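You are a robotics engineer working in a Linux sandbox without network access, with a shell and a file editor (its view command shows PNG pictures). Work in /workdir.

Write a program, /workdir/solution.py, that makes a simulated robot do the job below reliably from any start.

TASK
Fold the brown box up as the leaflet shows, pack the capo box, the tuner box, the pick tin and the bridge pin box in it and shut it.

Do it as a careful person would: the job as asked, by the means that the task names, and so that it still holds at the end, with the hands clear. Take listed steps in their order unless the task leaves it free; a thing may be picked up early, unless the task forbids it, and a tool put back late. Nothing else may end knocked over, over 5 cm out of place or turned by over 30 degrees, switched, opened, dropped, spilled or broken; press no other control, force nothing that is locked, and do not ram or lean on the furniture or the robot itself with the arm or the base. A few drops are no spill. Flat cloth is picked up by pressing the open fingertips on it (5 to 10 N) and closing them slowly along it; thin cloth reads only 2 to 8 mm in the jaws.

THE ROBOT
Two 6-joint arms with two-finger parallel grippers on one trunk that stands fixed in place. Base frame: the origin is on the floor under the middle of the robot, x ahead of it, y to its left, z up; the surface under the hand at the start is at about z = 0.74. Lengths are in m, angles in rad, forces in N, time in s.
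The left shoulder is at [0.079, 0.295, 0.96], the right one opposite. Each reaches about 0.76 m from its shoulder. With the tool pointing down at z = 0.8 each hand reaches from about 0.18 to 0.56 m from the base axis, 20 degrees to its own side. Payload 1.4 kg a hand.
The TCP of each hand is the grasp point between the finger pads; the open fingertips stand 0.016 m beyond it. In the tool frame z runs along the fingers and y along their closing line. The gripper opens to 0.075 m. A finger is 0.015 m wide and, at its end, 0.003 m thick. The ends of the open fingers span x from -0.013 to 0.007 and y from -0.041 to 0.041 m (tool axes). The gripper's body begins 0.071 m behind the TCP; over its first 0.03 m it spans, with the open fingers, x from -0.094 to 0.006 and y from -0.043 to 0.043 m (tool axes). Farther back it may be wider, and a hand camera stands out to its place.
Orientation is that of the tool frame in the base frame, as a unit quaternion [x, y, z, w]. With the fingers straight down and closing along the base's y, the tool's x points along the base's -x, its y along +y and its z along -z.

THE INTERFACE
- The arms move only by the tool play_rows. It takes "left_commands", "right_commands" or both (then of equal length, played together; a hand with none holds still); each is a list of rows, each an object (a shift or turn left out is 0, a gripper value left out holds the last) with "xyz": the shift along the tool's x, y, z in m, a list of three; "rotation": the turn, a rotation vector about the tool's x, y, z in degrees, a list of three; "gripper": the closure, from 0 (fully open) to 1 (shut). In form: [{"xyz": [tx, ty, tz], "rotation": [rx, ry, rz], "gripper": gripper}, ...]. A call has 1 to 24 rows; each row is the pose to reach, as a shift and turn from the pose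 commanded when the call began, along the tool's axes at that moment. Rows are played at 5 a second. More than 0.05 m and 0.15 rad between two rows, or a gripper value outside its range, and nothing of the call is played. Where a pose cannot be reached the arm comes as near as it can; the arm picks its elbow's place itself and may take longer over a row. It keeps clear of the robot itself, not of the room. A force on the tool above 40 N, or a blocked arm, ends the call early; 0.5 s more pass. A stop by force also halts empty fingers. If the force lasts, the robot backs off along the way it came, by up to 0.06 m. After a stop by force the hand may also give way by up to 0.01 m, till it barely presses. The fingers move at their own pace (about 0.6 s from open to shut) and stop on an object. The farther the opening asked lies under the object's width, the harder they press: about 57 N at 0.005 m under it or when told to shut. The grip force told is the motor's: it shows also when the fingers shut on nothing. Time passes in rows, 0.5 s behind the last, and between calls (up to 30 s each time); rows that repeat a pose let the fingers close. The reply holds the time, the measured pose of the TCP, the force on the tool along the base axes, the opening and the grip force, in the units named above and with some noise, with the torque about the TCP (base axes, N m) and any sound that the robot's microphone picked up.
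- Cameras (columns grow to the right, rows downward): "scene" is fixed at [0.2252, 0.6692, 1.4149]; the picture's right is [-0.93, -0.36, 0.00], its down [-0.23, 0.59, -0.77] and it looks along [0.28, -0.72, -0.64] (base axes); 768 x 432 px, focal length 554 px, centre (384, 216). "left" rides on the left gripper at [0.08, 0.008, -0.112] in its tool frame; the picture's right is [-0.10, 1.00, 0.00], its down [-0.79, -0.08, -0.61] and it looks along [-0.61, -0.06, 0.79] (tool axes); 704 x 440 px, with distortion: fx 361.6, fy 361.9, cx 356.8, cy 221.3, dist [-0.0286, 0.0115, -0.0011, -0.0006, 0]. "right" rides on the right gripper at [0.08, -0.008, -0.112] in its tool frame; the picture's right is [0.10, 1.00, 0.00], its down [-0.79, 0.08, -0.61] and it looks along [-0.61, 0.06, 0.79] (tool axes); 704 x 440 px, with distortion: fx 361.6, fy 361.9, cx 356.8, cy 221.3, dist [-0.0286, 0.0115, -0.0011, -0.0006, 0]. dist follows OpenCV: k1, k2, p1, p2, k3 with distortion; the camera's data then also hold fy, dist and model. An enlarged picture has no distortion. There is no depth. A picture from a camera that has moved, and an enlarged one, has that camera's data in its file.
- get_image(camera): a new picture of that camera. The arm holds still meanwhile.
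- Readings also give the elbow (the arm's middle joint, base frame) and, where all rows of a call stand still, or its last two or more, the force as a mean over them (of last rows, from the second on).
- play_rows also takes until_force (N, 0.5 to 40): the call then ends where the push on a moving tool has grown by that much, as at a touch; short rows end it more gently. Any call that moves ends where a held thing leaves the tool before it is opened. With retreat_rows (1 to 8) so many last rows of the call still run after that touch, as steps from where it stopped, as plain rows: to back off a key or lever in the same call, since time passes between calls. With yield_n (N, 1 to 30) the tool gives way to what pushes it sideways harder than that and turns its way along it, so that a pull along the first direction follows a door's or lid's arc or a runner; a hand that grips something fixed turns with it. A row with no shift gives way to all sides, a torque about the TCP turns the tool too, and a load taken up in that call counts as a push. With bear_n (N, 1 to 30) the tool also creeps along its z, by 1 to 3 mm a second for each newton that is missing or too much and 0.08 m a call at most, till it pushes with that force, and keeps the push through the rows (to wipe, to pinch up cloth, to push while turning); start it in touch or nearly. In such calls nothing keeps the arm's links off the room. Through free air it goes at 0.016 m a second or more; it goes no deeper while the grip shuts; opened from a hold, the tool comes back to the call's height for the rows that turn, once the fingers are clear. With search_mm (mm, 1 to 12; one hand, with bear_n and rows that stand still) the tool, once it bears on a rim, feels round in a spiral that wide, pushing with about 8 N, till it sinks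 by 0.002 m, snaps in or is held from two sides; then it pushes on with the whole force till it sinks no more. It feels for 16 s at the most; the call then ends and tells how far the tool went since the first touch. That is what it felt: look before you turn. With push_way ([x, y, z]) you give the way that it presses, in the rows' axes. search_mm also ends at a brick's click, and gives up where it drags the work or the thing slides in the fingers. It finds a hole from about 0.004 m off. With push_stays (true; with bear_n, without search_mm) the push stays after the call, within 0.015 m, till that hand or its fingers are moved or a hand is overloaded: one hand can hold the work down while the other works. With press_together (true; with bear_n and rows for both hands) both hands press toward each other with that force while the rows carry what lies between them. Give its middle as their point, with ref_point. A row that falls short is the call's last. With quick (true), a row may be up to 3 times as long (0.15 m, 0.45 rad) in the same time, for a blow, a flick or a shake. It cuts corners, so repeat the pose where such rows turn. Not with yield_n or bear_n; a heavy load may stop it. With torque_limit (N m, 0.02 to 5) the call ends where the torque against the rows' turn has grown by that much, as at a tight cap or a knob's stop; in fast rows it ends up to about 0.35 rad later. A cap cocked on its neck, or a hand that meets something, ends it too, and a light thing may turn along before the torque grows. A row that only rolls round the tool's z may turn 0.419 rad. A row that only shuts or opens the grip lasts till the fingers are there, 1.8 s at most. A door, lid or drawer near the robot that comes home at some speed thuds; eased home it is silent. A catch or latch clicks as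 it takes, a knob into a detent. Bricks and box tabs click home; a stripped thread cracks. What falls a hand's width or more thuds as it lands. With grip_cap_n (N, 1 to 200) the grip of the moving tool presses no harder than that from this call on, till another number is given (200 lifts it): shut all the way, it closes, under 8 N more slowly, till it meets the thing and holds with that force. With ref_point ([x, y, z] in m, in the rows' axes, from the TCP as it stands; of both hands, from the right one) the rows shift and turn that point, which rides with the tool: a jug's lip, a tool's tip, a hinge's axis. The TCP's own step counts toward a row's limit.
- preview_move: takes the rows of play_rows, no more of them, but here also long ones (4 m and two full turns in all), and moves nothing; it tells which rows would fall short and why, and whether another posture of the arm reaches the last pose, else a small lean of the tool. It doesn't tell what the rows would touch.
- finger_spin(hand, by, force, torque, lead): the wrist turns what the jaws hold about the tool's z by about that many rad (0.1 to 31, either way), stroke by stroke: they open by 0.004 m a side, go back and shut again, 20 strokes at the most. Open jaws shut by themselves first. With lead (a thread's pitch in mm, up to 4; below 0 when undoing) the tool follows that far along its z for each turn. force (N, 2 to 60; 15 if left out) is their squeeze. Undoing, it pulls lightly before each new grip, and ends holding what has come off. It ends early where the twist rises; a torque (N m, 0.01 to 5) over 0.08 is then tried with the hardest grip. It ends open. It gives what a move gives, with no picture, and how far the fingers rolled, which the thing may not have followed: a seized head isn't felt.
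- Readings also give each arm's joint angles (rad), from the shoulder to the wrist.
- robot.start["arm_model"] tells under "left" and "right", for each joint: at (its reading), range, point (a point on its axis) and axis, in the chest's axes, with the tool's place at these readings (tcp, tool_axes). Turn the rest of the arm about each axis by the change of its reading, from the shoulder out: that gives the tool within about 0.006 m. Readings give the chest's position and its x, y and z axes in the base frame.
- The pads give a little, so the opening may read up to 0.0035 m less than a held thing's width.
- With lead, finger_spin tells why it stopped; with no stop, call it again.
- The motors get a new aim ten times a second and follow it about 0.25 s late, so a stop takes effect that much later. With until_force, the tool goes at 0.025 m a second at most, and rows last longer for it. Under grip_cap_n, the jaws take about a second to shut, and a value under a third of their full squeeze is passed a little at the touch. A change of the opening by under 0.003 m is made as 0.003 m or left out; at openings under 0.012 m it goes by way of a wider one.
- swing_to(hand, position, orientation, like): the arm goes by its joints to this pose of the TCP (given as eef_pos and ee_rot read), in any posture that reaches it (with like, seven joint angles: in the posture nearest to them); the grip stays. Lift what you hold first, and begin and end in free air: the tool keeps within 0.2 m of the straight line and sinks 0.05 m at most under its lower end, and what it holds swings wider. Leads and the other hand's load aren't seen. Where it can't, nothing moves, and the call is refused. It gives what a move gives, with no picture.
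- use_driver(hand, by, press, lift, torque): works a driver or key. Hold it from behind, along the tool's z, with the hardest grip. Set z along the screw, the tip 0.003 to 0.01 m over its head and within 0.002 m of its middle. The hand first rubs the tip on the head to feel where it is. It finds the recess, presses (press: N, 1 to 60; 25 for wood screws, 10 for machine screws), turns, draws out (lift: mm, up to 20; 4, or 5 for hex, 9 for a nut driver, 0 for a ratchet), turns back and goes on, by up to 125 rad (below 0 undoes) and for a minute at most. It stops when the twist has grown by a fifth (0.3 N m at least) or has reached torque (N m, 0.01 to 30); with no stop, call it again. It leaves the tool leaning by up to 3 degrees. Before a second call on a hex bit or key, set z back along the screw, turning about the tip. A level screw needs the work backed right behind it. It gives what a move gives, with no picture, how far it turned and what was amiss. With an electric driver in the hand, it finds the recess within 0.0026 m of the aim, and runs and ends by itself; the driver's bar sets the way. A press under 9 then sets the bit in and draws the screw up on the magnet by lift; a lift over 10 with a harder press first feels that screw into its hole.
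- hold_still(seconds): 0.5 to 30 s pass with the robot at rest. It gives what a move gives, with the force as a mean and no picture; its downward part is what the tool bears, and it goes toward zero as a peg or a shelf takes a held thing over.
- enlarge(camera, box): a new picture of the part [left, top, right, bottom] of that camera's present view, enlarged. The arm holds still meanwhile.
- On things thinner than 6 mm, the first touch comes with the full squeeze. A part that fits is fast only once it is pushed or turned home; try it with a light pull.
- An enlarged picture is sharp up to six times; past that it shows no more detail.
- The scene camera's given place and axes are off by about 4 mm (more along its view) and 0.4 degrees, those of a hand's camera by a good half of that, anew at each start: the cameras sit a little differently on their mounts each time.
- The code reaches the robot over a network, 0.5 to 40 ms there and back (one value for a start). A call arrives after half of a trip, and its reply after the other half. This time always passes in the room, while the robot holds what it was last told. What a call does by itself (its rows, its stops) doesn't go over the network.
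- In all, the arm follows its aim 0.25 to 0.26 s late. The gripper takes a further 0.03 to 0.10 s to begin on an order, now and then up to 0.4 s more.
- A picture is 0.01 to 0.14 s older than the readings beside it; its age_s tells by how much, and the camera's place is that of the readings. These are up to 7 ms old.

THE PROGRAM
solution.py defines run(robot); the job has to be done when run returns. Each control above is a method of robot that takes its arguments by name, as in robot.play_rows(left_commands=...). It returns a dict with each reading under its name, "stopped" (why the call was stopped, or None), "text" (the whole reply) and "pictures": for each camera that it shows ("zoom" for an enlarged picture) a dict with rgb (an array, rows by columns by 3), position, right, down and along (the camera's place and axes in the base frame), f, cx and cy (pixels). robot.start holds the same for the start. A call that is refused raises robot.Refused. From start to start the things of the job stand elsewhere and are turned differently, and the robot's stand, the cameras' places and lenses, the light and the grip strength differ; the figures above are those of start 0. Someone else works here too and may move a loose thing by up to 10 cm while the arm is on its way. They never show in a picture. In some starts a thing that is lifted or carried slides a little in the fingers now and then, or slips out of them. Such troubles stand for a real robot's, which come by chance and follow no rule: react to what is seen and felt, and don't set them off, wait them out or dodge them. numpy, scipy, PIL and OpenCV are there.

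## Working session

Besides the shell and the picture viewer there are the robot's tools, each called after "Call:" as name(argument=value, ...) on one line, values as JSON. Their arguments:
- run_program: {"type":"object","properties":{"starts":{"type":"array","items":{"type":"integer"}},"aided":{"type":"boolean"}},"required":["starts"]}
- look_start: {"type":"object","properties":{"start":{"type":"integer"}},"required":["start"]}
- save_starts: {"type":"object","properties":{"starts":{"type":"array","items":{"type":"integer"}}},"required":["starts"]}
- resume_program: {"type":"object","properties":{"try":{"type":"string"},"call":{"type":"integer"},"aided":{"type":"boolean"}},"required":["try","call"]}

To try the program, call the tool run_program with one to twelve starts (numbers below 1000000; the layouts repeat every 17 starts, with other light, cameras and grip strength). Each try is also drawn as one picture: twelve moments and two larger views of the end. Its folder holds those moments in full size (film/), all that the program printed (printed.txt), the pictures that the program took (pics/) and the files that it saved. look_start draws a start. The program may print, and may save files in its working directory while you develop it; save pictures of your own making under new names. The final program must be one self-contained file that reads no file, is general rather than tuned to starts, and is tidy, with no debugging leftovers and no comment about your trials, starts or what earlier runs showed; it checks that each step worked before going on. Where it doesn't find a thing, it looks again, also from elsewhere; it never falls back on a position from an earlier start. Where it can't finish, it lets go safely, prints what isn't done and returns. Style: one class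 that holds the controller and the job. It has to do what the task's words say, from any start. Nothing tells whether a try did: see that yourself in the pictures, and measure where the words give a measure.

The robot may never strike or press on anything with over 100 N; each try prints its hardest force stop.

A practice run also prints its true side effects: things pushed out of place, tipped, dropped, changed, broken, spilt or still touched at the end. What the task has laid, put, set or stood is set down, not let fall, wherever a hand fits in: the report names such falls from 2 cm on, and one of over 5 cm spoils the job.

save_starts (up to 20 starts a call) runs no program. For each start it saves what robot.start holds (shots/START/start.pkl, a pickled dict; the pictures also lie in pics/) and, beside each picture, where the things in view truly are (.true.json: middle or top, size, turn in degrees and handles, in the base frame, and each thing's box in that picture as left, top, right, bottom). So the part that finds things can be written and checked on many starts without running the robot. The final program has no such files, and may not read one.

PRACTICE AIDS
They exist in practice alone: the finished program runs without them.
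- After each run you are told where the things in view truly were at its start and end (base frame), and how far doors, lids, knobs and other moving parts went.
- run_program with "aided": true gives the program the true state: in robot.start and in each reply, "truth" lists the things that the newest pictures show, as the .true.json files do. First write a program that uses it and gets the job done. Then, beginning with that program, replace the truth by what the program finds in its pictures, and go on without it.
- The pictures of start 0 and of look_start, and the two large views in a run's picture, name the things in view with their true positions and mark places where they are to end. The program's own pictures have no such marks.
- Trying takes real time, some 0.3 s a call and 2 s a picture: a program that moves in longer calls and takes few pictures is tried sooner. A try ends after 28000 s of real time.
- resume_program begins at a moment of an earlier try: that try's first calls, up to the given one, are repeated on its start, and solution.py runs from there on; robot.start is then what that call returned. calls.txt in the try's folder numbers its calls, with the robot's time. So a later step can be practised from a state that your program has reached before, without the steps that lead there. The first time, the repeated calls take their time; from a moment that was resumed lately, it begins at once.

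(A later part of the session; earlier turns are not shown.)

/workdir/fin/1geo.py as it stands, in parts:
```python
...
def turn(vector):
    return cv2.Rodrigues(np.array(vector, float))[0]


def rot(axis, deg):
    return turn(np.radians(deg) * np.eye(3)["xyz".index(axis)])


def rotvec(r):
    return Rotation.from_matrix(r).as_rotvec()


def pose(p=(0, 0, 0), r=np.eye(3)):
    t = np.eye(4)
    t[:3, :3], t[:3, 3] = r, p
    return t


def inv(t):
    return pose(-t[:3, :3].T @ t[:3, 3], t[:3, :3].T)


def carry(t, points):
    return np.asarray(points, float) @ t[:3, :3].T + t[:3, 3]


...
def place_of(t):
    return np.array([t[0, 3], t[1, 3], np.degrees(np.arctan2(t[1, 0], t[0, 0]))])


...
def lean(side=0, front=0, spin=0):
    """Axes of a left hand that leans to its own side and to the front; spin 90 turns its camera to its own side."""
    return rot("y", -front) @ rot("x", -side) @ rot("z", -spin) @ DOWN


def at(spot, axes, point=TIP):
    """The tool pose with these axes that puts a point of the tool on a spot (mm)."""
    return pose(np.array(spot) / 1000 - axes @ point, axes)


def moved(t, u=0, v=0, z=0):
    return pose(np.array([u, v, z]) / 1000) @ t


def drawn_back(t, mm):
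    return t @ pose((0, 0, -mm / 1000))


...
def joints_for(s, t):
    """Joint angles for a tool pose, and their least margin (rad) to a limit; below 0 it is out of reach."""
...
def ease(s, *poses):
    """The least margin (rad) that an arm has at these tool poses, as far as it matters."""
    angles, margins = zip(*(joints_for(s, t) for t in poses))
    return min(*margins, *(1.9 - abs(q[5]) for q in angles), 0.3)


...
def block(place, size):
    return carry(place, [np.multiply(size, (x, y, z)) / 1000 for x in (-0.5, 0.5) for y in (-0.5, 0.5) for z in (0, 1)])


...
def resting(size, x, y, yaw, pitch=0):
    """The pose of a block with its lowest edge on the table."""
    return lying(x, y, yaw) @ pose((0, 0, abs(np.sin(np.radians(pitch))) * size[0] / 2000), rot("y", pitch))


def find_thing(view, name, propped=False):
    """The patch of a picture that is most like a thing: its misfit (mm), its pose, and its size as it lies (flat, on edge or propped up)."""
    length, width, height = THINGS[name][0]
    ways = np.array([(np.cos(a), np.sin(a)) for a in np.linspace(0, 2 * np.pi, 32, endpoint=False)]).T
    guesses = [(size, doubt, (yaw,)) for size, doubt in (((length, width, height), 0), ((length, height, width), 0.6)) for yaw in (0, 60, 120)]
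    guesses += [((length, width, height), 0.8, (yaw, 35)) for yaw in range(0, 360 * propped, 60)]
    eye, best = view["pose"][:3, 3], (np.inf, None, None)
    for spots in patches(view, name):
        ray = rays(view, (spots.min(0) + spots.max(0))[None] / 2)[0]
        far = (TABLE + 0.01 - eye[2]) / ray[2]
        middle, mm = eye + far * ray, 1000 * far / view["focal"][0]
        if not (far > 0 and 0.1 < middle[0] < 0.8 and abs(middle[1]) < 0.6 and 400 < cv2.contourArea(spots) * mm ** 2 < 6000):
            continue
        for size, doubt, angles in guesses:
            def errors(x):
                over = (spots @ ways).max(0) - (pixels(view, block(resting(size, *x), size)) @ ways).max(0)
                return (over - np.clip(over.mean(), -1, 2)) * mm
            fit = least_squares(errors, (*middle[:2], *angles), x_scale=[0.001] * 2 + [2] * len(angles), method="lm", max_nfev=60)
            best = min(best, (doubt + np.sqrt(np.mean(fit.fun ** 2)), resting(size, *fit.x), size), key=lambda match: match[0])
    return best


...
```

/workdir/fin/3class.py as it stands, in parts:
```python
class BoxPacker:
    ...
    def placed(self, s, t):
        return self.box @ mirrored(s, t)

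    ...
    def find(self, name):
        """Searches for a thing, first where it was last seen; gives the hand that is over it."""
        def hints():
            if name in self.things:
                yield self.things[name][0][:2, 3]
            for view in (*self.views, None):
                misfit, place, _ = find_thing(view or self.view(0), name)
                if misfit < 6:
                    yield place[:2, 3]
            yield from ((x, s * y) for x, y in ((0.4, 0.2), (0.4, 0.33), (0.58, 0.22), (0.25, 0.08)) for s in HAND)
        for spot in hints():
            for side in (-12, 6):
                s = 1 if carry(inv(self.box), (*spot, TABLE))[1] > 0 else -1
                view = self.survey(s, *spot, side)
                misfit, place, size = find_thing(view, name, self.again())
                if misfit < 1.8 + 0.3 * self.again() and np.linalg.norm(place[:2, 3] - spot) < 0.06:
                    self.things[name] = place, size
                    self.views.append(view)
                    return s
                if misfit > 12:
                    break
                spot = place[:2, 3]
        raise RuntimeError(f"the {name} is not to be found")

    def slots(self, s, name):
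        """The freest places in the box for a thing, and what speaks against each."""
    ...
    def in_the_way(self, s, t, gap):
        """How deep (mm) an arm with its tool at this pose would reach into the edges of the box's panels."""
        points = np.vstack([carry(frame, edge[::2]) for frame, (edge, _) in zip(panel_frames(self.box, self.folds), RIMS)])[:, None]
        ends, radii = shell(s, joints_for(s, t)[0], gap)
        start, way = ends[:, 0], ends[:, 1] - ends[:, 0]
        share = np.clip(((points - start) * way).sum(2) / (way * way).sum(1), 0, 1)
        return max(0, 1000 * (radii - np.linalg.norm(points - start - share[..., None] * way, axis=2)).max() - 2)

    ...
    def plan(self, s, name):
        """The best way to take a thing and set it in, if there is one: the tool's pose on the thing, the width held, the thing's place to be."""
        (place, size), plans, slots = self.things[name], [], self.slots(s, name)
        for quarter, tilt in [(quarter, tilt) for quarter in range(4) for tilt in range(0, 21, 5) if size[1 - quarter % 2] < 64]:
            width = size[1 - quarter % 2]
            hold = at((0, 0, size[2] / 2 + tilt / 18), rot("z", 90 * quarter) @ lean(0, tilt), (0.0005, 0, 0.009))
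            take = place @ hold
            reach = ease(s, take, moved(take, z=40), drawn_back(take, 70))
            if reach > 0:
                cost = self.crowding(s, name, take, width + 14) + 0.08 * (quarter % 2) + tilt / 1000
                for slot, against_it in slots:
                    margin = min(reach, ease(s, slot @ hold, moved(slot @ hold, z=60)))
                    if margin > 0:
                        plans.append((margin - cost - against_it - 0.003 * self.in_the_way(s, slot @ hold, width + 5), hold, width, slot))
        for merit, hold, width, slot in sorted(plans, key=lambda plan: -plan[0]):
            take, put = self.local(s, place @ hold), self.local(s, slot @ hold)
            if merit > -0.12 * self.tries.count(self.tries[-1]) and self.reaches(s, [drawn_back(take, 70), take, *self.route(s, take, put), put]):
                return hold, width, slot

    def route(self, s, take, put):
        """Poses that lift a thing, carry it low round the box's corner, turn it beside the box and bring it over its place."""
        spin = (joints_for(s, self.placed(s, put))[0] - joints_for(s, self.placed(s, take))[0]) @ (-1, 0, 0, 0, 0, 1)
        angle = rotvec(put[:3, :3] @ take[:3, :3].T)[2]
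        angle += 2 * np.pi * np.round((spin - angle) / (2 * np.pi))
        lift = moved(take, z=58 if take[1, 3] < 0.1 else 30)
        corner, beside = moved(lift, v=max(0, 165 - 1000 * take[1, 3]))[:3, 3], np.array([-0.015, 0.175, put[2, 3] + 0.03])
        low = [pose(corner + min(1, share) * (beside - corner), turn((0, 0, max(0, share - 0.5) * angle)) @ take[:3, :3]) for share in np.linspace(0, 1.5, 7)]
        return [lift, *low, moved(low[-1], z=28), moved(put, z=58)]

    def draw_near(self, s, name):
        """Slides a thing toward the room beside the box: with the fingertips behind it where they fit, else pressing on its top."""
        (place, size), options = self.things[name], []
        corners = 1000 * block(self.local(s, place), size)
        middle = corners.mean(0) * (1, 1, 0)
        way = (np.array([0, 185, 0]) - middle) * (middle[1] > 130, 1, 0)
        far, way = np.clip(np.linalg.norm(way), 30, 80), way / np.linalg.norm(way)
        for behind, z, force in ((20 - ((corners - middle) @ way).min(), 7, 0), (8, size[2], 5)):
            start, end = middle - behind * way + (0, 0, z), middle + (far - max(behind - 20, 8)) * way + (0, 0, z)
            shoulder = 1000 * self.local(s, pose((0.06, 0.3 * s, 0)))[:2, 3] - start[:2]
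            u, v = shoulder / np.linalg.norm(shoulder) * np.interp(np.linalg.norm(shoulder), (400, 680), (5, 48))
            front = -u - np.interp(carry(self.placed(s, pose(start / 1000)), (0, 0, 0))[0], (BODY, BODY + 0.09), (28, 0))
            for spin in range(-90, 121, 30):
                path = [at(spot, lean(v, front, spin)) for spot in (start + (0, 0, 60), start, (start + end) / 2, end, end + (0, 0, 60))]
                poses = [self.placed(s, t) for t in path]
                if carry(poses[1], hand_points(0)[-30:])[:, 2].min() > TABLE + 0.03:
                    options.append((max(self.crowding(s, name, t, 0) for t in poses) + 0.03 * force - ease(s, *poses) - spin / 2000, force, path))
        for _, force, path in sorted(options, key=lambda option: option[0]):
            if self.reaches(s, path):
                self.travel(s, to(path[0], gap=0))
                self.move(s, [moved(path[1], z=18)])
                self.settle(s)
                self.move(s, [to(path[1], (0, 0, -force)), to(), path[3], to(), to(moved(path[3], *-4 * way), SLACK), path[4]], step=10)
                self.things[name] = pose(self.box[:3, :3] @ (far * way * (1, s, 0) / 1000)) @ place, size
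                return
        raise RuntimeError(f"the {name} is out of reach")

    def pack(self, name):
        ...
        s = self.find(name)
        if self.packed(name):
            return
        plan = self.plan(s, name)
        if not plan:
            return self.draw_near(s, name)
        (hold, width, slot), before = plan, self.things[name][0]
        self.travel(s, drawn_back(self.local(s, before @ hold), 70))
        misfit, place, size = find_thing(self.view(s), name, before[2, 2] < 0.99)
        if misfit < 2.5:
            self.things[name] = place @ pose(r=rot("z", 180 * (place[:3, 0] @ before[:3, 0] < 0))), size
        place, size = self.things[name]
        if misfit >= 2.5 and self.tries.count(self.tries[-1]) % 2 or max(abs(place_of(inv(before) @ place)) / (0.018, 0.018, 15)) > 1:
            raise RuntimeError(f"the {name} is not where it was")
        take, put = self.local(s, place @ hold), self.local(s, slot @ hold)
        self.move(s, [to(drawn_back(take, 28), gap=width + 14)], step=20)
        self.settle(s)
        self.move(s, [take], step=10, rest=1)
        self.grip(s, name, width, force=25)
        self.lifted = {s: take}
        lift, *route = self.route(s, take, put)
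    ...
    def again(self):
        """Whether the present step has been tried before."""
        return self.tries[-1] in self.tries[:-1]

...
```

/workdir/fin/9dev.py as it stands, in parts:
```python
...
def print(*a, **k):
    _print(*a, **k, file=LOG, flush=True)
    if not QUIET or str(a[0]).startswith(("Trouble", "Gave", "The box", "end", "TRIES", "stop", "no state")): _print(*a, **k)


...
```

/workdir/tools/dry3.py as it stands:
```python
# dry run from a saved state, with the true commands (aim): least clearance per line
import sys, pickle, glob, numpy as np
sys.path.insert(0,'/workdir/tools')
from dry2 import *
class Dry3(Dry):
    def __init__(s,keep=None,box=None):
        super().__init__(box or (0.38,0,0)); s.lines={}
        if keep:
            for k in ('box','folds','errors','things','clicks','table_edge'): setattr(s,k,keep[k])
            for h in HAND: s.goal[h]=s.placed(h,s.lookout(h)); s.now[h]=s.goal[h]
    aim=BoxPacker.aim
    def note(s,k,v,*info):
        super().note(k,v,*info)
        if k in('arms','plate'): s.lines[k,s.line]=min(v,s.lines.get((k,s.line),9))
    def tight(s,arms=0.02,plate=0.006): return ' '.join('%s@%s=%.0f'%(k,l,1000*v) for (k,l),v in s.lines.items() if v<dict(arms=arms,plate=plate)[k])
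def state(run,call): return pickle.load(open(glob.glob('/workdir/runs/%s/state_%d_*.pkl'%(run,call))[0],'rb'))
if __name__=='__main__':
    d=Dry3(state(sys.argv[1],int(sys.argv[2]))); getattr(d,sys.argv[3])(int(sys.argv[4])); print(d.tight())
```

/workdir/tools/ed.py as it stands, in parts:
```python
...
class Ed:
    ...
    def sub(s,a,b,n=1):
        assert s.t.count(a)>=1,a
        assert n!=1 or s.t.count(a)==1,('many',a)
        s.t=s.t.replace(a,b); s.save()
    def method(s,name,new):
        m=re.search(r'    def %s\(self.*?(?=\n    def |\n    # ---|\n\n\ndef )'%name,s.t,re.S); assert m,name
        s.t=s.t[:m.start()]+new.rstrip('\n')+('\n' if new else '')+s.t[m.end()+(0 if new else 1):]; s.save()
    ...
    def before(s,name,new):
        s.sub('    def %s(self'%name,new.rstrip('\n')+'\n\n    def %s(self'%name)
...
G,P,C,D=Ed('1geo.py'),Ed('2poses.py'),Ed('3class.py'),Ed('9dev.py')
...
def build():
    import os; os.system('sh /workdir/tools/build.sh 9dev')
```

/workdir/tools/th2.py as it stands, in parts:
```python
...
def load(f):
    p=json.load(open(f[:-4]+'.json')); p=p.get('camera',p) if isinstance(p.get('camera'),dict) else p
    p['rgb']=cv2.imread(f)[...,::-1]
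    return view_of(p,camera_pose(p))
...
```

```bash
cd /workdir && cat tools/dry2.py | head -60; cat > /tmp/t1.py <<'EOF'
import sys; sys.path.insert(0,'/workdir/tools')
from dry3 import *
np.set_printoptions(suppress=True,linewidth=200,precision=3)
d=Dry3(state('131_start44',396)); d.views=[]
name='tuner box'; size=(62,40,18)
for pitch in (46,-46):
  place=resting(size,.411,-.096,-91,pitch); print(pitch, (carry(inv(d.box),block(place,size))*1000).round(0)[[0,4]])
  for s in (1,-1):
    for quarter in (0,2):
        for tilt in (0,10,20,30,40):
            hold = at((0, 0, size[2] / 2 + tilt / 18), rot("z", 90 * quarter) @ lean(0, tilt), (0.0005, 0, 0.009))
            take=place@hold
            d.things[name]=place,size
            print(s,quarter,tilt,take[:3,2],round(ease(s, take, moved(take, z=40), drawn_back(take, 70)),2), round(d.in_the_way(s,take,40+29)), [(round(ease(s,sl@hold),2),round(d.in_the_way(s,sl@hold,45))) for sl,_ in d.slots(s,name)])
EOF
python3 /tmp/t1.py
```

```text
# kinematic dry run of the steps; import and call trial()
import sys, pickle, numpy as np
G={}; exec(''.join(open('/workdir/fin/%s.py'%f).read() for f in ('1geo','2poses','3class')),G); globals().update(G)
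START=pickle.load(open('/workdir/shots/0/start.pkl','rb'))
LAY=[(.412,.05,6),(.463,.014,-9),(.346,.003,7),(.424,.08,10),(.331,.044,-7),(.425,.002,1),(.39,-.003,-8),(.432,.007,14),(.301,.048,-10),(.429,-.022,19),(.343,-.073,16),(.366,-.052,10),(.356,-.105,-14),(.42,-.018,-3),(.381,-.081,-5),(.355,-.131,13),(.365,-.007,-20)]
def apart(one, two):
    (a, ra), (b, rb) = one, two
    u, v, w = (a[:, 1] - a[:, 0])[:, None], (b[:, 1] - b[:, 0])[None], a[:, None, 0] - b[None, :, 0]
    uu, uv, vv, uw, vw = ((x * y).sum(-1) for x, y in ((u, u), (u, v), (v, v), (u, w), (v, w)))
    s = np.clip((uv * vw - vv * uw) / (uu * vv - uv * uv + 1e-14), 0, 1)
    t = np.clip((uv * s + vw) / vv, 0, 1)
    s = np.clip((uv * t - uw) / uu, 0, 1)
    return (np.linalg.norm(w + s[..., None] * u - t[..., None] * v, axis=-1) - ra[:, None] - rb).min()
BODY=np.array([(x, y, z) for x in (-0.094, 0.006) for y in (-0.043, 0.043) for z in (-0.071, -0.1)] + [(x, y, -0.12 + z) for x in (0.066, 0.11) for y in (-0.02, 0.02) for z in (-0.02, 0.02)])
class Fake:
    Refused=KeyError
    start=START
class Dry(BoxPacker):
    def __init__(s,box):
        super().__init__(Fake()); s.box=lying(*box); s.t=0; s.tries=["x"]; s.reset(); s.intravel=False; s.now={}
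        for h in HAND: s.goal[h]=s.placed(h,s.lookout(h)); s.now[h]=s.goal[h]; s.gap[h]=0
    def reset(s): s.w=dict(reach=(9,),j6=(9,),arms=(9,),plate=(9,),hit=(9,),low=(9,)); s.n=0
    def note(s,k,v,*info):
        if v<s.w[k][0]: s.w[k]=(v,s.line,*info)
    def joints(s,h): return joints_for(h,s.now[h])[0] if hasattr(s,'now') else super().joints(h)
    def aim(s,h,t,push,lead=0): return t
    def settle(s,*h): pass
    def holds(s,*a): pass
    def call(s,c,**k): s.t+=1.5
    def in_short_rows(s,r,g): return r,g
    def travel(s,*a):
        s.intravel=True; super().travel(*a); s.intravel=False
    def play(s,rows,gaps):
        f=sys._getframe()
        while f.f_code.co_name in('play','move','travel'): f=f.f_back
        s.line='%s:%d'%(f.f_code.co_name,f.f_lineno)
        n=len(next(iter(rows.values()))); s.t+=n/5+.5*np.ceil(n/24); fr=panel_frames(s.box,s.folds)
        for k in range(0,n):
            for h in rows: s.now[h]=rows[h][k]
            if k%2 and k<n-1: continue
            g={h:gaps[h][k] if h in gaps else s.gap[h] for h in HAND}; Q={h:joints_for(h,s.now[h]) for h in HAND}
            s.note('arms',apart(*[shell(h,Q[h][0],g[h]) for h in HAND]))
            for h in rows:
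                q,m=Q[h]; s.note('reach',m,h,q.round(2)); s.note('j6',2.059-abs(q[5]),h)
                p=carry(s.now[h],np.vstack([finger_points(g[h])[::3],BODY]))
                s.note('plate',np.maximum(p[:,0]-0.166,p[:,2]-0.875).min(),h)
                if s.intravel:
                    s.note('low',p[:,2].min()-TABLE,h)
                    for F,o,part in zip(fr,OUTLINES,PARTS):
                        l=carry(inv(F),p)*1000; i=inside(o,l)
                        if i.any(): s.note('hit',abs(l[i,2]-1.4).min()/1000,h,part)
    def look(s): s.travel(1,*(to(s.lookout(h),gap=0) for h in HAND))
def prepared(box,stage):
    d=Dry(box)
    for h in HAND:
        if stage>=1: d.expect(h,side=18)
        if stage>=2: d.expect(h,side=86,fear=-22,bear=-22)
        if stage>=3: d.expect(h,side=87,fear=85,bear=85)
        if stage>=4: d.expect(back=15,front=20,inner=59)
        if stage>=5: d.expect(front=89,top=82,inner=97); d.clicks=2
46 [[  2. -43.  45.]
 [ -1. -86.   0.]]
1 0 0 [ 0.013  0.719 -0.695] -1.13 4 [(np.float64(-0.54), 4), (np.float64(0.04), 4), (np.float64(-0.46), 0), (np.float64(-0.1), 4)]
1 0 10 [ 0.01   0.588 -0.809] -0.97 0 [(np.float64(-0.59), 3), (np.float64(0.22), 3), (np.float64(-0.51), 0), (np.float64(0.06), 0)]
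1 0 20 [ 0.008  0.438 -0.899] -0.8 5 [(np.float64(-0.65), 2), (0.3, 3), (np.float64(-0.58), 0), (np.float64(0.23), 0)]
1 0 30 [ 0.005  0.276 -0.961] -0.61 5 [(np.float64(-0.72), 4), (0.3, 2), (np.float64(-0.65), 0), (0.3, 0)]
1 0 40 [ 0.002  0.105 -0.995] -0.42 0 [(np.float64(-0.8), 0), (0.3, 2), (np.float64(-0.74), 3), (0.3, 0)]
1 2 0 [ 0.013  0.719 -0.695] -0.88 0 [(np.float64(0.04), 4), (np.float64(-0.54), 4), (np.float64(-0.1), 4), (np.float64(-0.46), 0)]
1 2 10 [ 0.014  0.829 -0.559] -1.06 8 [(np.float64(0.22), 3), (np.float64(-0.59), 3), (np.float64(0.06), 0), (np.float64(-0.51), 0)]
1 2 20 [ 0.016  0.913 -0.407] -1.21 5 [(0.3, 3), (np.float64(-0.65), 2), (np.float64(0.23), 0), (np.float64(-0.58), 0)]
1 2 30 [ 0.017  0.97  -0.242] -1.35 7 [(0.3, 2), (np.float64(-0.72), 4), (0.3, 0), (np.float64(-0.65), 0)]
1 2 40 [ 0.017  0.997 -0.07 ] -1.46 9 [(0.3, 2), (np.float64(-0.8), 0), (0.3, 0), (np.float64(-0.74), 3)]
-1 0 0 [ 0.013  0.719 -0.695] 0.14 3 [(0.3, 4), (np.float64(-0.17), 4), (0.3, 4), (np.float64(-0.11), 10)]
-1 0 10 [ 0.01   0.588 -0.809] 0.1 4 [(0.3, 3), (np.float64(-0.25), 3), (0.3, 2), (np.float64(-0.19), 8)]
-1 0 20 [ 0.008  0.438 -0.899] 0.06 3 [(0.3, 2), (np.float64(-0.34), 3), (0.3, 1), (np.float64(-0.27), 5)]
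-1 0 30 [ 0.005  0.276 -0.961] 0.01 0 [(0.3, 1), (np.float64(-0.44), 2), (0.3, 2), (np.float64(-0.37), 0)]
-1 0 40 [ 0.002  0.105 -0.995] -0.05 0 [(0.3, 2), (np.float64(-0.56), 2), (0.3, 0), (np.float64(-0.49), 9)]
-1 2 0 [ 0.013  0.719 -0.695] 0.3 2 [(np.float64(-0.17), 4), (0.3, 4), (np.float64(-0.11), 10), (0.3, 4)]
-1 2 10 [ 0.014  0.829 -0.559] 0.3 0 [(np.float64(-0.25), 3), (0.3, 3), (np.float64(-0.19), 8), (0.3, 2)]
-1 2 20 [ 0.016  0.913 -0.407] 0.3 0 [(np.float64(-0.34), 3), (0.3, 2), (np.float64(-0.27), 5), (0.3, 1)]
-1 2 30 [ 0.017  0.97  -0.242] 0.04 0 [(np.float64(-0.44), 2), (0.3, 1), (np.float64(-0.37), 0), (0.3, 2)]
-1 2 40 [ 0.017  0.997 -0.07 ] -0.69 2 [(np.float64(-0.56), 2), (0.3, 2), (np.float64(-0.49), 9), (0.3, 0)]
-46 [[  2. -43.   0.]
 [ -1. -86.  45.]]
1 0 0 [-0.013 -0.719 -0.695] 0.3 6 [(np.float64(-0.54), 4), (np.float64(0.04), 4), (np.float64(-0.46), 0), (np.float64(-0.1), 4)]
1 0 10 [-0.014 -0.829 -0.559] 0.3 3 [(np.float64(-0.59), 3), (np.float64(0.22), 3), (np.float64(-0.51), 0), (np.float64(0.06), 0)]
1 0 20 [-0.016 -0.913 -0.407] 0.3 13 [(np.float64(-0.65), 2), (0.3, 3), (np.float64(-0.58), 0), (np.float64(0.23), 0)]
1 0 30 [-0.017 -0.97  -0.242] 0.3 4 [(np.float64(-0.72), 4), (0.3, 2), (np.float64(-0.65), 0), (0.3, 0)]
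1 0 40 [-0.017 -0.997 -0.07 ] 0.16 0 [(np.float64(-0.8), 0), (0.3, 2), (np.float64(-0.74), 3), (0.3, 0)]
1 2 0 [-0.013 -0.719 -0.695] -0.41 10 [(np.float64(0.04), 4), (np.float64(-0.54), 4), (np.float64(-0.1), 4), (np.float64(-0.46), 0)]
1 2 10 [-0.01  -0.588 -0.809] -0.37 7 [(np.float64(0.22), 3), (np.float64(-0.59), 3), (np.float64(0.06), 0), (np.float64(-0.51), 0)]
1 2 20 [-0.008 -0.438 -0.899] -0.36 5 [(0.3, 3), (np.float64(-0.65), 2), (np.float64(0.23), 0), (np.float64(-0.58), 0)]
1 2 30 [-0.005 -0.276 -0.961] -0.37 0 [(0.3, 2), (np.float64(-0.72), 4), (0.3, 0), (np.float64(-0.65), 0)]
1 2 40 [-0.002 -0.105 -0.995] -0.4 0 [(0.3, 2), (np.float64(-0.8), 0), (0.3, 0), (np.float64(-0.74), 3)]
-1 0 0 [-0.013 -0.719 -0.695] -0.65 9 [(0.3, 4), (np.float64(-0.17), 4), (0.3, 4), (np.float64(-0.11), 10)]
-1 0 10 [-0.014 -0.829 -0.559] -0.78 8 [(0.3, 3), (np.float64(-0.25), 3), (0.3, 2), (np.float64(-0.19), 8)]
-1 0 20 [-0.016 -0.913 -0.407] -0.92 10 [(0.3, 2), (np.float64(-0.34), 3), (0.3, 1), (np.float64(-0.27), 5)]
-1 0 30 [-0.017 -0.97  -0.242] -1.05 21 [(0.3, 1), (np.float64(-0.44), 2), (0.3, 2), (np.float64(-0.37), 0)]
-1 0 40 [-0.017 -0.997 -0.07 ] -1.19 20 [(0.3, 2), (np.float64(-0.56), 2), (0.3, 0), (np.float64(-0.49), 9)]
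-1 2 0 [-0.013 -0.719 -0.695] -0.48 1 [(np.float64(-0.17), 4), (0.3, 4), (np.float64(-0.11), 10), (0.3, 4)]
-1 2 10 [-0.01  -0.588 -0.809] -0.38 7 [(np.float64(-0.25), 3), (0.3, 3), (np.float64(-0.19), 8), (0.3, 2)]
-1 2 20 [-0.008 -0.438 -0.899] -0.21 8 [(np.float64(-0.34), 3), (0.3, 2), (np.float64(-0.27), 5), (0.3, 1)]
-1 2 30 [-0.005 -0.276 -0.961] 0.1 1 [(np.float64(-0.44), 2), (0.3, 1), (np.float64(-0.37), 0), (0.3, 2)]
-1 2 40 [-0.002 -0.105 -0.995] 0.25 4 [(np.float64(-0.56), 2), (0.3, 2), (np.float64(-0.49), 9), (0.3, 0)]
```

```bash
cd /workdir && cat > /tmp/e1.py <<'EOF'
import sys; sys.path.insert(0,'/workdir/tools')
from ed import *
C.sub('''        for quarter, tilt in [(quarter, tilt) for quarter in range(4) for tilt in range(0, 21, 5) if size[1 - quarter % 2] < 64]:
''','''        tilts = range(0, 21 if place[2, 2] > 0.9 else 41, 5)
        for quarter, tilt in [(quarter, tilt) for quarter in range(4) for tilt in tilts if size[1 - quarter % 2] < 64]:
''')
C.sub('''        middle = corners.mean(0) * (1, 1, 0)
''','''        middle = corners.mean(0) * (1, 1, 0)
        if abs(middle[0]) < 70 and middle[1] < 87:
            raise RuntimeError(f"the {name} cannot be taken as it lies in the box")
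''')
build()
EOF
python3 /tmp/e1.py
```

```text
(no output)
```

Call:
resume_program(try="131_start44", call=396, aided=true)

```text
start 44: the program ran to its end; ended at 820 s after 140 calls; force stops 0; side effects: none; picture: runs/133_start44/film.png
truly, at the start (base frame, m): brown box middle [0.343, -0.073, 0.741], turned -74.0 degrees; capo box middle [0.481, 0.219, 0.749], turned 140.0 degrees; brown box inside top [0.344, -0.073, 0.743], turned -74.0 degrees; tuner box middle [0.532, -0.276, 0.749], turned -126.0 degrees; pick tin middle [0.328, 0.165, 0.748], turned 83.0 degrees; bridge pin box middle [0.356, -0.279, 0.748], turned 49.0 degrees; brown box left side middle [0.313, 0.032, 0.741], turned to 0.0 degrees (shut 90.0, open 0.0); brown box left front ear middle [0.222, 0.006, 0.741], turned to -0.0 degrees (shut 90.0, open 0.0); brown box left back ear middle [0.401, 0.056, 0.741], turned to 0.0 degrees (shut 90.0, open 0.0); brown box front wall middle [0.255, -0.098, 0.741], turned to -0.0 degrees (shut 90.0, open 0.0); brown box wall top middle [0.23, -0.106, 0.741], turned to -0.0 degrees (shut 90.0, open 0.0); brown box right front ear middle [0.282, -0.204, 0.741], turned to -0.0 degrees (shut 90.0, open 0.0); brown box right side middle [0.373, -0.178, 0.741], turned to 0.0 degrees (shut 90.0, open 0.0); brown box inner wall middle [0.205, -0.113, 0.741], turned to 0.0 degrees (shut 90.0, open 0.0); brown box back wall middle [0.431, -0.048, 0.741], turned to -0.0 degrees (shut 90.0, open 0.0); brown box left lid wing middle [0.49, 0.071, 0.741], turned to 0.0 degrees (shut 90.0, open 0.0)
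truly, at the end (base frame, m): brown box middle [0.395, -0.018, 0.741], turned -88.0 degrees; capo box middle [0.365, 0.015, 0.752], turned 92.0 degrees; brown box inside top [0.397, -0.018, 0.743], turned -88.0 degrees; tuner box middle [0.432, -0.07, 0.752], turned -89.0 degrees; pick tin middle [0.413, 0.027, 0.751], turned 92.0 degrees; bridge pin box middle [0.356, -0.279, 0.748], turned 49.0 degrees; brown box right side middle [0.398, -0.105, 0.764], turned to 89.6 degrees (shut 90.0, open 0.0); brown box left side middle [0.393, 0.068, 0.764], turned to 89.0 degrees (shut 90.0, open 0.0); brown box right front ear middle [0.331, -0.078, 0.764], turned to 89.6 degrees (shut 90.0, open 0.0); brown box left front ear middle [0.328, 0.038, 0.765], turned to 89.6 degrees (shut 90.0, open 0.0); brown box wall top middle [0.329, -0.02, 0.787], turned to 83.3 degrees (shut 90.0, open 0.0); brown box left lid wing middle [0.527, 0.067, 0.817], turned to 91.4 degrees (shut 90.0, open 0.0); brown box right lid wing middle [0.532, -0.096, 0.817], turned to 92.4 degrees (shut 90.0, open 0.0); brown box left back ear middle [0.461, 0.045, 0.764], turned to 87.2 degrees (shut 90.0, open 0.0); brown box right back ear middle [0.466, -0.078, 0.764], turned to 83.1 degrees (shut 90.0, open 0.0); brown box inner wall middle [0.333, -0.02, 0.765], turned to 95.8 degrees (shut 90.0, open 0.0)
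truly, parts that move: brown box left side turns from 90 (shut) to 0 (open) degrees: 0 at the start, 0 to 89 on the way, 89 at the end; brown box left front ear turns from 90 (shut) to 0 (open) degrees: -0 at the start, -0 to 89.6 on the way, 89.6 at the end; brown box left back ear turns from 90 (shut) to 0 (open) degrees: 0 at the start, 0 to 87.2 on the way, 87.2 at the end; brown box front wall turns from 90 (shut) to 0 (open) degrees: -0 at the start, -0 to 89.4 on the way, 89.4 at the end; brown box wall top turns from 90 (shut) to 0 (open) degrees: -0 at the start, -0 to 83.3 on the way, 83.3 at the end; brown box right front ear turns from 90 (shut) to 0 (open) degrees: -0 at the start, -0 to 89.6 on the way, 89.6 at the end; brown box right side turns from 90 (shut) to 0 (open) degrees: 0 at the start, 0 to 89.6 on the way, 89.6 at the end; brown box inner wall turns from 90 (shut) to 0 (open) degrees: 0 at the start, 0 to 95.8 on the way, 95.8 at the end
8 -30 3 off -5 4 1 top=61(83)
== packing the tuner box 
   found right [410. -96.  89.] (62, 40, 18) true [415. -91. 772. -91.  46.]
   previews 1
   plan width 40 tool z [ 0.64  0.   -0.77] slot [ 23. -37.  90.] z 3
   slid tuner box -2
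   inspect capo box [-26.  48.  89.] False true [-29.  34.  12.  90.   0.]
   inspect tuner box [ 19. -44.  86.] False true [ 18. -54.  12.  90.   0.]
   inspect pick tin [23. 59. 91.] False true [20. 44. 11. 90.  0.]
  look[421] t=681 box 390 -16 2 off -5 2 0 top=59(83)
== packing the tuner box 
   found right [409. -73.  91.] (62, 40, 18) true [415. -71. 752. -88.   0.]
   previews 1
   plan width 40 tool z [ 0.57  0.   -0.82] slot [ 23. -37.  90.] z 3
Trouble with packing the tuner box: the tuner box is not in the right hand
  look[443] t=708 box 390 -15 2 off -5 3 0 top=58(83)
== packing the tuner box 
   found right [410. -73.  90.] (62, 40, 18) true [415. -71. 752. -88.   0.]
   previews 1
   plan width 40 tool z [ 0.57  0.   -0.82] slot [ 23. -37.  90.] z 3
Trouble with packing the tuner box: the tuner box is not in the right hand
  look[466] t=737 box 390 -16 2 off -5 2 0 top=58(83)
== packing the tuner box 
   found right [409. -74.  91.] (62, 40, 18) true [415. -71. 752. -88.   0.]
   previews 1
   plan width 40 tool z [ 0.57  0.   -0.82] slot [ 23. -37.  90.] z 3
Trouble with packing the tuner box: the tuner box is not in the right hand
  look[487] t=763 box 391 -15 2 off -4 3 0 top=57(83)
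== packing the tuner box 
   found right [425. -71.  88.] (62, 40, 18) true [432. -70. 752. -89.   0.]
   previews 1
   plan width 40 tool z [ 0.57  0.   -0.82] slot [ 23. -37.  90.] z 3
Trouble with packing the tuner box: the tuner box is not in the right hand
  look[510] t=792 box 390 -16 2 off -5 2 0 top=57(83)
== packing the tuner box 
   found right [427. -72.  89.] (62, 40, 18) true [432. -70. 752. -89.   0.]
   previews 1
   plan width 40 tool z [ 0.57  0.   -0.82] slot [ 23. -37.  90.] z 3
Trouble with packing the tuner box: the tuner box is not in the right hand
  look[533] t=820 box 390 -17 2 off -5 1 0 top=56(83)
Gave up: packing the tuner box failed again and again
end c536 t=820 box 395 -18 z741 yaw 2 tilt 0 Rside=90 Lside=89 Rfear=90 Lfear=90 top=83 Lwing=91 Rwing=92 Lbear=87 Rbear=83 inner=96
TRIES {'drawing the blank out': 2, 'packing the tuner box': 8} troubles ('packing the tuner box', 'packing the tuner box', 'packing the tuner box', 'packing the tuner box', 'packing the tuner box', 'packing the tuner box')
```

```bash
cd /workdir && ls runs/133_start44/pics | grep png | tr '\n' ' '; cat tools/th2.py | head -20; cat tools/mont.py
```

```text
446_left.png 448_left.png 449_right.png 451_right.png 454_right.png 466_right.png 471_right.png 474_left.png 475_right.png 477_right.png 480_right.png 496_left.png 497_right.png 499_right.png 502_right.png 520_left.png 521_right.png 523_right.png 526_right.png 542_left.png 543_right.png 545_right.png 548_right.png 565_left.png 566_right.png 568_right.png 572_right.png 589_left.png 590_right.png import sys,json,glob,numpy as np,cv2
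G={}; exec(''.join(open('/workdir/fin/%s.py'%f).read() for f in ('1geo',)),G); globals().update(G)
def load(f):
    p=json.load(open(f[:-4]+'.json')); p=p.get('camera',p) if isinstance(p.get('camera'),dict) else p
    p['rgb']=cv2.imread(f)[...,::-1]
    return view_of(p,camera_pose(p))
if __name__=='__main__':
  for f in sys.argv[1:]:
    v=load(f); out=[]
    for n in THINGS:
        m,p,s=find_thing(v,n); out.append('%-28s'%('-' if p is None else '%.1f (%.0f %.0f %.0f)%s'%(m,*(place_of(p)*(1000,1000,1)),'' if s[1]>30 else 'S')))
    print(f.split('/')[-1][:-4].ljust(10),np.round(v['white'],2),*out)
import cv2, sys, numpy as np
# mont.py out cols width files...
out, cols, w = sys.argv[1], int(sys.argv[2]), int(sys.argv[3])
ims=[]
for f in sys.argv[4:]:
    im=cv2.imread(f); im=cv2.resize(im,(w,int(w*im.shape[0]/im.shape[1])),interpolation=cv2.INTER_AREA)
    cv2.putText(im,f.split('/')[-1][:-4],(4,14),0,0.45,(0,0,255),1); ims.append(im)
h=max(i.shape[0] for i in ims)
ims=[np.pad(i,((0,h-i.shape[0]),(0,0),(0,0))) for i in ims]
while len(ims)%cols: ims.append(ims[0]*0)
cv2.imwrite(out,np.vstack([np.hstack(ims[k:k+cols]) for k in range(0,len(ims),cols)]))
```

```bash
cd /workdir && P=runs/133_start44/pics && python3 tools/mont.py tmp/m.png 3 520 $P/451_right.png $P/454_right.png $P/466_right.png $P/471_right.png $P/477_right.png $P/480_right.png && cat > /tmp/t2.py <<'EOF'
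import sys; sys.path.insert(0,'/workdir/tools')
from th2 import *
for f in sys.argv[2:]:
    v=load(f)
    for n in sys.argv[1].split(','):
        o=[]
        for pr in (False,True):
            m,p,s=find_thing(v,n,pr); o.append('-' if p is None else '%.1f (%.0f %.0f %.0f) tilt %.0f %s'%(m,*(place_of(p)*(1000,1000,1)),np.degrees(np.arccos(min(1,p[2,2]))),s))
        print(f.split('/')[-1],n,*o,sep=' | ')
EOF
python3 /tmp/t2.py "tuner box,capo box,pick tin" $P/451_right.png $P/454_right.png $P/471_right.png $P/477_right.png $P/480_right.png
```

```text
451_right.png | tuner box | 5.3 (432 -66 90) tilt 0 (62, 40, 18) | 1.8 (429 -77 85) tilt 45 (62, 40, 18)
451_right.png | capo box | 0.7 (380 29 89) tilt 0 (72, 36, 18) | 0.7 (380 29 89) tilt 0 (72, 36, 18)
451_right.png | pick tin | 0.7 (431 42 91) tilt 0 (55, 40, 16) | 0.7 (431 42 91) tilt 0 (55, 40, 16)
454_right.png | tuner box | 3.7 (413 -73 86) tilt 0 (62, 40, 18) | 1.7 (412 -81 85) tilt 45 (62, 40, 18)
454_right.png | capo box | 1.8 (367 23 95) tilt 0 (72, 36, 18) | 1.8 (367 23 95) tilt 0 (72, 36, 18)
454_right.png | pick tin | 0.7 (414 35 90) tilt 0 (55, 40, 16) | 0.7 (414 35 90) tilt 0 (55, 40, 16)
471_right.png | tuner box | 1.1 (420 -49 89) tilt 0 (62, 40, 18) | 1.1 (420 -49 89) tilt 0 (62, 40, 18)
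471_right.png | capo box | 0.6 (372 40 89) tilt 0 (72, 36, 18) | 0.6 (372 40 89) tilt 0 (72, 36, 18)
471_right.png | pick tin | 0.8 (424 53 90) tilt 0 (55, 40, 16) | 0.8 (424 53 90) tilt 0 (55, 40, 16)
477_right.png | tuner box | 1.3 (429 -43 90) tilt 0 (62, 40, 18) | 1.3 (429 -43 90) tilt 0 (62, 40, 18)
477_right.png | capo box | 0.8 (381 47 89) tilt 0 (72, 36, 18) | 0.8 (381 47 89) tilt 0 (72, 36, 18)
477_right.png | pick tin | 1.9 (430 57 96) tilt 0 (55, 40, 16) | 1.9 (430 57 96) tilt 0 (55, 40, 16)
480_right.png | tuner box | 2.7 (417 -46 89) tilt 0 (62, 40, 18) | 1.6 (416 -55 -92) tilt 27 (62, 40, 18)
480_right.png | capo box | 0.6 (370 39 89) tilt 0 (72, 36, 18) | 0.6 (370 39 89) tilt 0 (72, 36, 18)
480_right.png | pick tin | 0.7 (421 53 89) tilt 0 (55, 40, 16) | 0.7 (421 53 89) tilt 0 (55, 40, 16)
```

View /workdir/tmp/m.png

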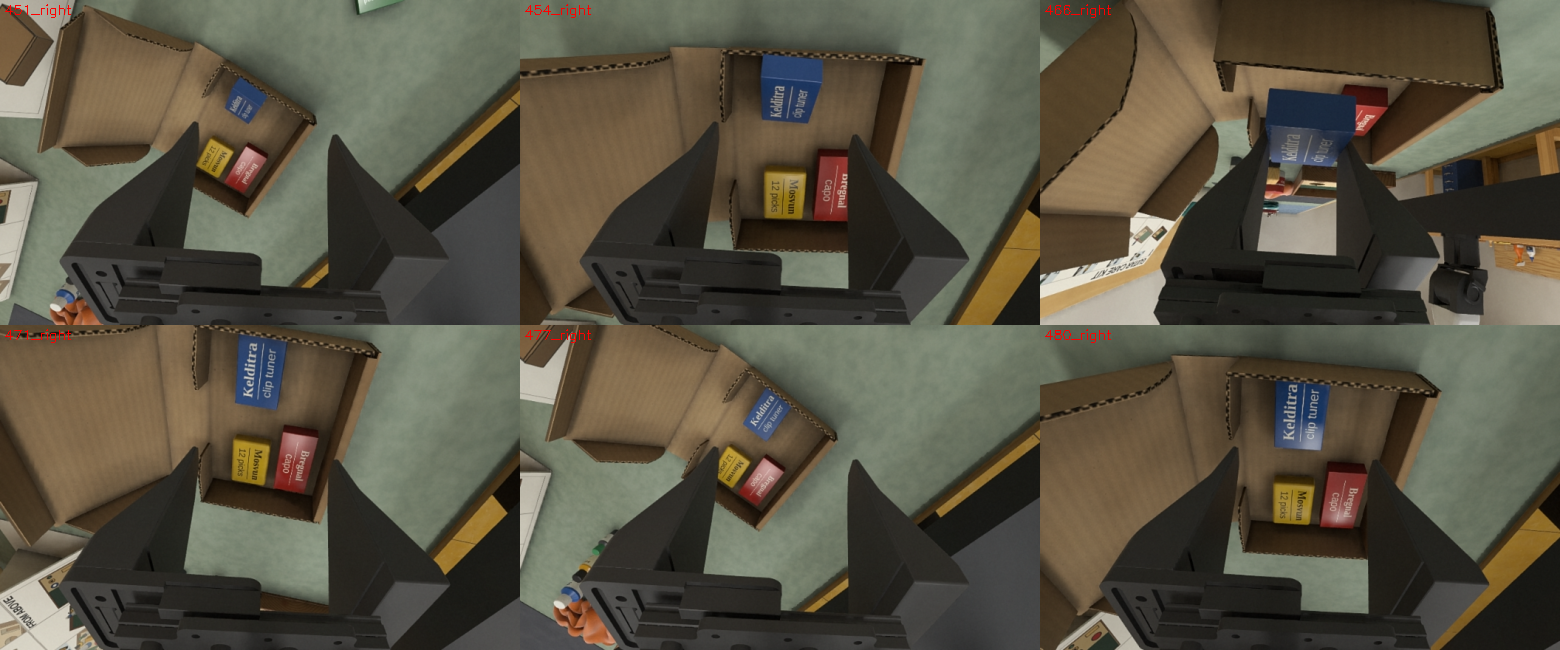

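```bash
cd /workdir && cat > /tmp/e1.py <<'EOF'
import sys; sys.path.insert(0,'/workdir/tools')
from ed import *
G.sub('''    guesses += [((length, width, height), 0.8, (yaw, 35)) for yaw in range(0, 360 * propped, 60)]''','''    guesses += [((length, width, height), 2.2, (yaw, 35)) for yaw in range(0, 360 * propped, 60)]''')
C.sub('''misfit < 1.8 + 0.3 * self.again() and''','''misfit < (3.5 if self.again() and side > 0 else 1.8) and''')
C.method('route','''    def route(self, s, take, put):
        """Poses that lift a thing, carry it low round the box's corner, turn it beside the box and bring it over its place."""
        spin = (joints_for(s, self.placed(s, put))[0] - joints_for(s, self.placed(s, take))[0]) @ (-1, 0, 0, 0, 0, 1)
        angle = rotvec(put[:3, :3] @ take[:3, :3].T)[2]
        angle += 2 * np.pi * np.round((spin - angle) / (2 * np.pi))
        if take[1, 3] < 0.1 and abs(angle) < 2:
            return [moved(take, z=58), moved(put, z=58)]
        lift = moved(take, z=58 if take[1, 3] < 0.1 else 30)
        corner, beside = moved(lift, v=max(0, 165 - 1000 * take[1, 3]))[:3, 3], np.array([-0.015, 0.175, put[2, 3] + 0.03])
        low = [pose(corner + min(1, share) * (beside - corner), turn((0, 0, max(0, share - 0.5) * angle)) @ take[:3, :3]) for share in np.linspace(0, 1.5, 7)]
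        return [lift, *low, moved(low[-1], z=28), moved(put, z=58)]
''')
C.sub('''        if misfit < 2.5:
            self.things[name] = place @''','''        clear = misfit < (2.5 if before[2, 2] > 0.9 else 3.5)
        if clear:
            self.things[name] = place @''')
C.sub('''if misfit >= 2.5 and self.tries''','''if not clear and self.tries''')
C.sub('''before[2, 2] < 0.99)''','''before[2, 2] < 0.9)''')
build()
EOF
python3 /tmp/e1.py; grep -n "take\[1, 3\] < 0.1" fin/3class.py
```

```text
742:        if take[1, 3] < 0.1 and abs(angle) < 2:
744:        lift = moved(take, z=58 if take[1, 3] < 0.1 else 30)
```

Call:
resume_program(try="131_start44", call=396, aided=true)

```text
start 44: the program ran to its end; ended at 1130 s after 347 calls; force stops 3, the hardest at 63 N; side effects: none; picture: runs/134_start44/film.png
truly, at the start (base frame, m): brown box middle [0.343, -0.073, 0.741], turned -74.0 degrees; capo box middle [0.481, 0.219, 0.749], turned 140.0 degrees; brown box inside top [0.344, -0.073, 0.743], turned -74.0 degrees; tuner box middle [0.532, -0.276, 0.749], turned -126.0 degrees; pick tin middle [0.328, 0.165, 0.748], turned 83.0 degrees; bridge pin box middle [0.356, -0.279, 0.748], turned 49.0 degrees; brown box left side middle [0.313, 0.032, 0.741], turned to 0.0 degrees (shut 90.0, open 0.0); brown box left front ear middle [0.222, 0.006, 0.741], turned to -0.0 degrees (shut 90.0, open 0.0); brown box left back ear middle [0.401, 0.056, 0.741], turned to 0.0 degrees (shut 90.0, open 0.0); brown box front wall middle [0.255, -0.098, 0.741], turned to -0.0 degrees (shut 90.0, open 0.0); brown box wall top middle [0.23, -0.106, 0.741], turned to -0.0 degrees (shut 90.0, open 0.0); brown box right front ear middle [0.282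, -0.204, 0.741], turned to -0.0 degrees (shut 90.0, open 0.0); brown box right side middle [0.373, -0.178, 0.741], turned to 0.0 degrees (shut 90.0, open 0.0); brown box inner wall middle [0.205, -0.113, 0.741], turned to 0.0 degrees (shut 90.0, open 0.0); brown box back wall middle [0.431, -0.048, 0.741], turned to -0.0 degrees (shut 90.0, open 0.0); brown box left lid wing middle [0.49, 0.071, 0.741], turned to 0.0 degrees (shut 90.0, open 0.0)
truly, at the end (base frame, m): brown box middle [0.352, -0.234, 0.741], turned -120.0 degrees; capo box middle [0.35, -0.19, 0.752], turned 67.0 degrees; brown box lid flap middle [0.303, -0.206, 0.792], turned to 91.5 degrees (shut 90.0, open 0.0); brown box right lid wing middle [0.314, -0.306, 0.782], turned to 91.2 degrees (shut 90.0, open 0.0); brown box wall top middle [0.295, -0.201, 0.787], turned to 81.8 degrees (shut 90.0, open 0.0); brown box left lid wing middle [0.395, -0.165, 0.782], turned to 91.4 degrees (shut 90.0, open 0.0); brown box right side middle [0.308, -0.309, 0.764], turned to 89.2 degrees (shut 90.0, open 0.0); power plug middle [0.36, -0.391, 0.746], turned -90.0 degrees; power plug middle [0.36, -0.433, 0.746], turned -90.0 degrees; power lead middle [0.252, -0.412, 0.743]; brown box front wall middle [0.292, -0.199, 0.764], turned to 89.4 degrees (shut 90.0, open 0.0); brown box inner wall middle [0.298, -0.203, 0.765], turned to 97.1 degrees (shut 90.0, open 0.0); brown box right back ear middle [0.378, -0.32, 0.764], turned to 89.3 degrees (shut 90.0, open 0.0); brown box lid middle [0.36, -0.239, 0.798], turned to 83.2 degrees (shut 90.0, open 0.0); brown box left side middle [0.395, -0.159, 0.764], turned to 90.5 degrees (shut 90.0, open 0.0); patch plug middle [0.37, -0.479, 0.747], turned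 -90.0 degrees
truly, parts that move: brown box left side turns from 90 (shut) to 0 (open) degrees: 0 at the start, 0 to 90.5 on the way, 90.5 at the end; brown box left front ear turns from 90 (shut) to 0 (open) degrees: -0 at the start, -0 to 90.1 on the way, 89.6 at the end; brown box left back ear turns from 90 (shut) to 0 (open) degrees: 0 at the start, 0 to 126.2 on the way, 89.3 at the end; brown box front wall turns from 90 (shut) to 0 (open) degrees: -0 at the start, -0 to 90.7 on the way, 89.4 at the end; brown box wall top turns from 90 (shut) to 0 (open) degrees: -0 at the start, -0 to 83.5 on the way, 81.8 at the end; brown box right front ear turns from 90 (shut) to 0 (open) degrees: -0 at the start, -0 to 90.1 on the way, 89.6 at the end; brown box right side turns from 90 (shut) to 0 (open) degrees: 0 at the start, 0 to 89.3 on the way, 89.2 at the end; brown box inner wall turns from 90 (shut) to 0 (open) degrees: 0 at the start, 0 to 99.2 on the way, 97.1 at the end
ng=107(92)
== shutting the lid +1
  look[655] t=997 box 362 -159 2 off -3 4 1 top=26(82) back=89 lid=82 tuck=91 Lwing=95(92) Rwing=100(92)
== placing the full box -1
   >> call 660 t=1002.4 stopped: stopped in row 3 (right hand): the force on the tool passed its limit at 45 N (the readings are from after the
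Trouble with placing the full box: stopped in row 3 (right hand): the force on the tool passed its limit at 45 N (the readings are from after the stop); the commanded pose is now the measured one
  look[667] t=1016 box 363 -155 2 off -3 4 1 top=26(82)
== shutting the lid +1
  look[692] t=1051 box 360 -195 -12 off -3 4 1 top=22(82) inner=109(97) back=88 lid=81(83) tuck=90 Lwing=95(92) Rwing=99(91)
== placing the full box -1
   >> call 697 t=1057.5 stopped: stopped in row 3 (right hand): the force on the tool passed its limit at 52 N (the readings are from after the
Trouble with placing the full box: stopped in row 3 (right hand): the force on the tool passed its limit at 52 N (the readings are from after the stop); the commanded pose is now the measured one
  look[704] t=1072 box 363 -191 -13 off -2 4 1 top=16(82)
== shutting the lid +1
  look[728] t=1110 box 349 -233 -29 off -2 1 1 top=20(82) back=89(86) lid=81(83) tuck=90 Lwing=95(92) Rwing=95(91)
== placing the full box -1
   >> call 733 t=1116.5 stopped: stopped in row 3 (right hand): the force on the tool passed its limit at 63 N (the readings are from after the
Trouble with placing the full box: stopped in row 3 (right hand): the force on the tool passed its limit at 63 N (the readings are from after the stop); the commanded pose is now the measured one
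   >> call 737 t=1124.6 right hand out of reach, approached as far as the arm can: row 13 (row 13: the arm would meet the robot's body; short by 0.016 m and 0.0 rad)
   >> call 738 t=1126.1 right hand out of reach, approached as far as the arm can: row 4 (row 4: the arm would meet the robot's body; short by 0.02 m and 0.0 rad)
  look[740] t=1130 box 348 -233 -30 off -4 1 0 top=23(82) inner=112(97)
Gave up: placing the full box failed again and again
end c743 t=1130 box 352 -234 z741 yaw -30 tilt 0 tuck=92 Rwing=91 top=82 Lwing=91 Rside=89 front=89 inner=97 Rbear=89
TRIES {'drawing the blank out': 2, 'packing the tuner box': 3, 'placing the full box': 8, 'shutting the lid': 5} troubles ('packing the tuner box', 'placing the full box', 'shutting the lid', 'placing the full box', 'placing the full box', 'placing the full box', 'placing the full box')
```

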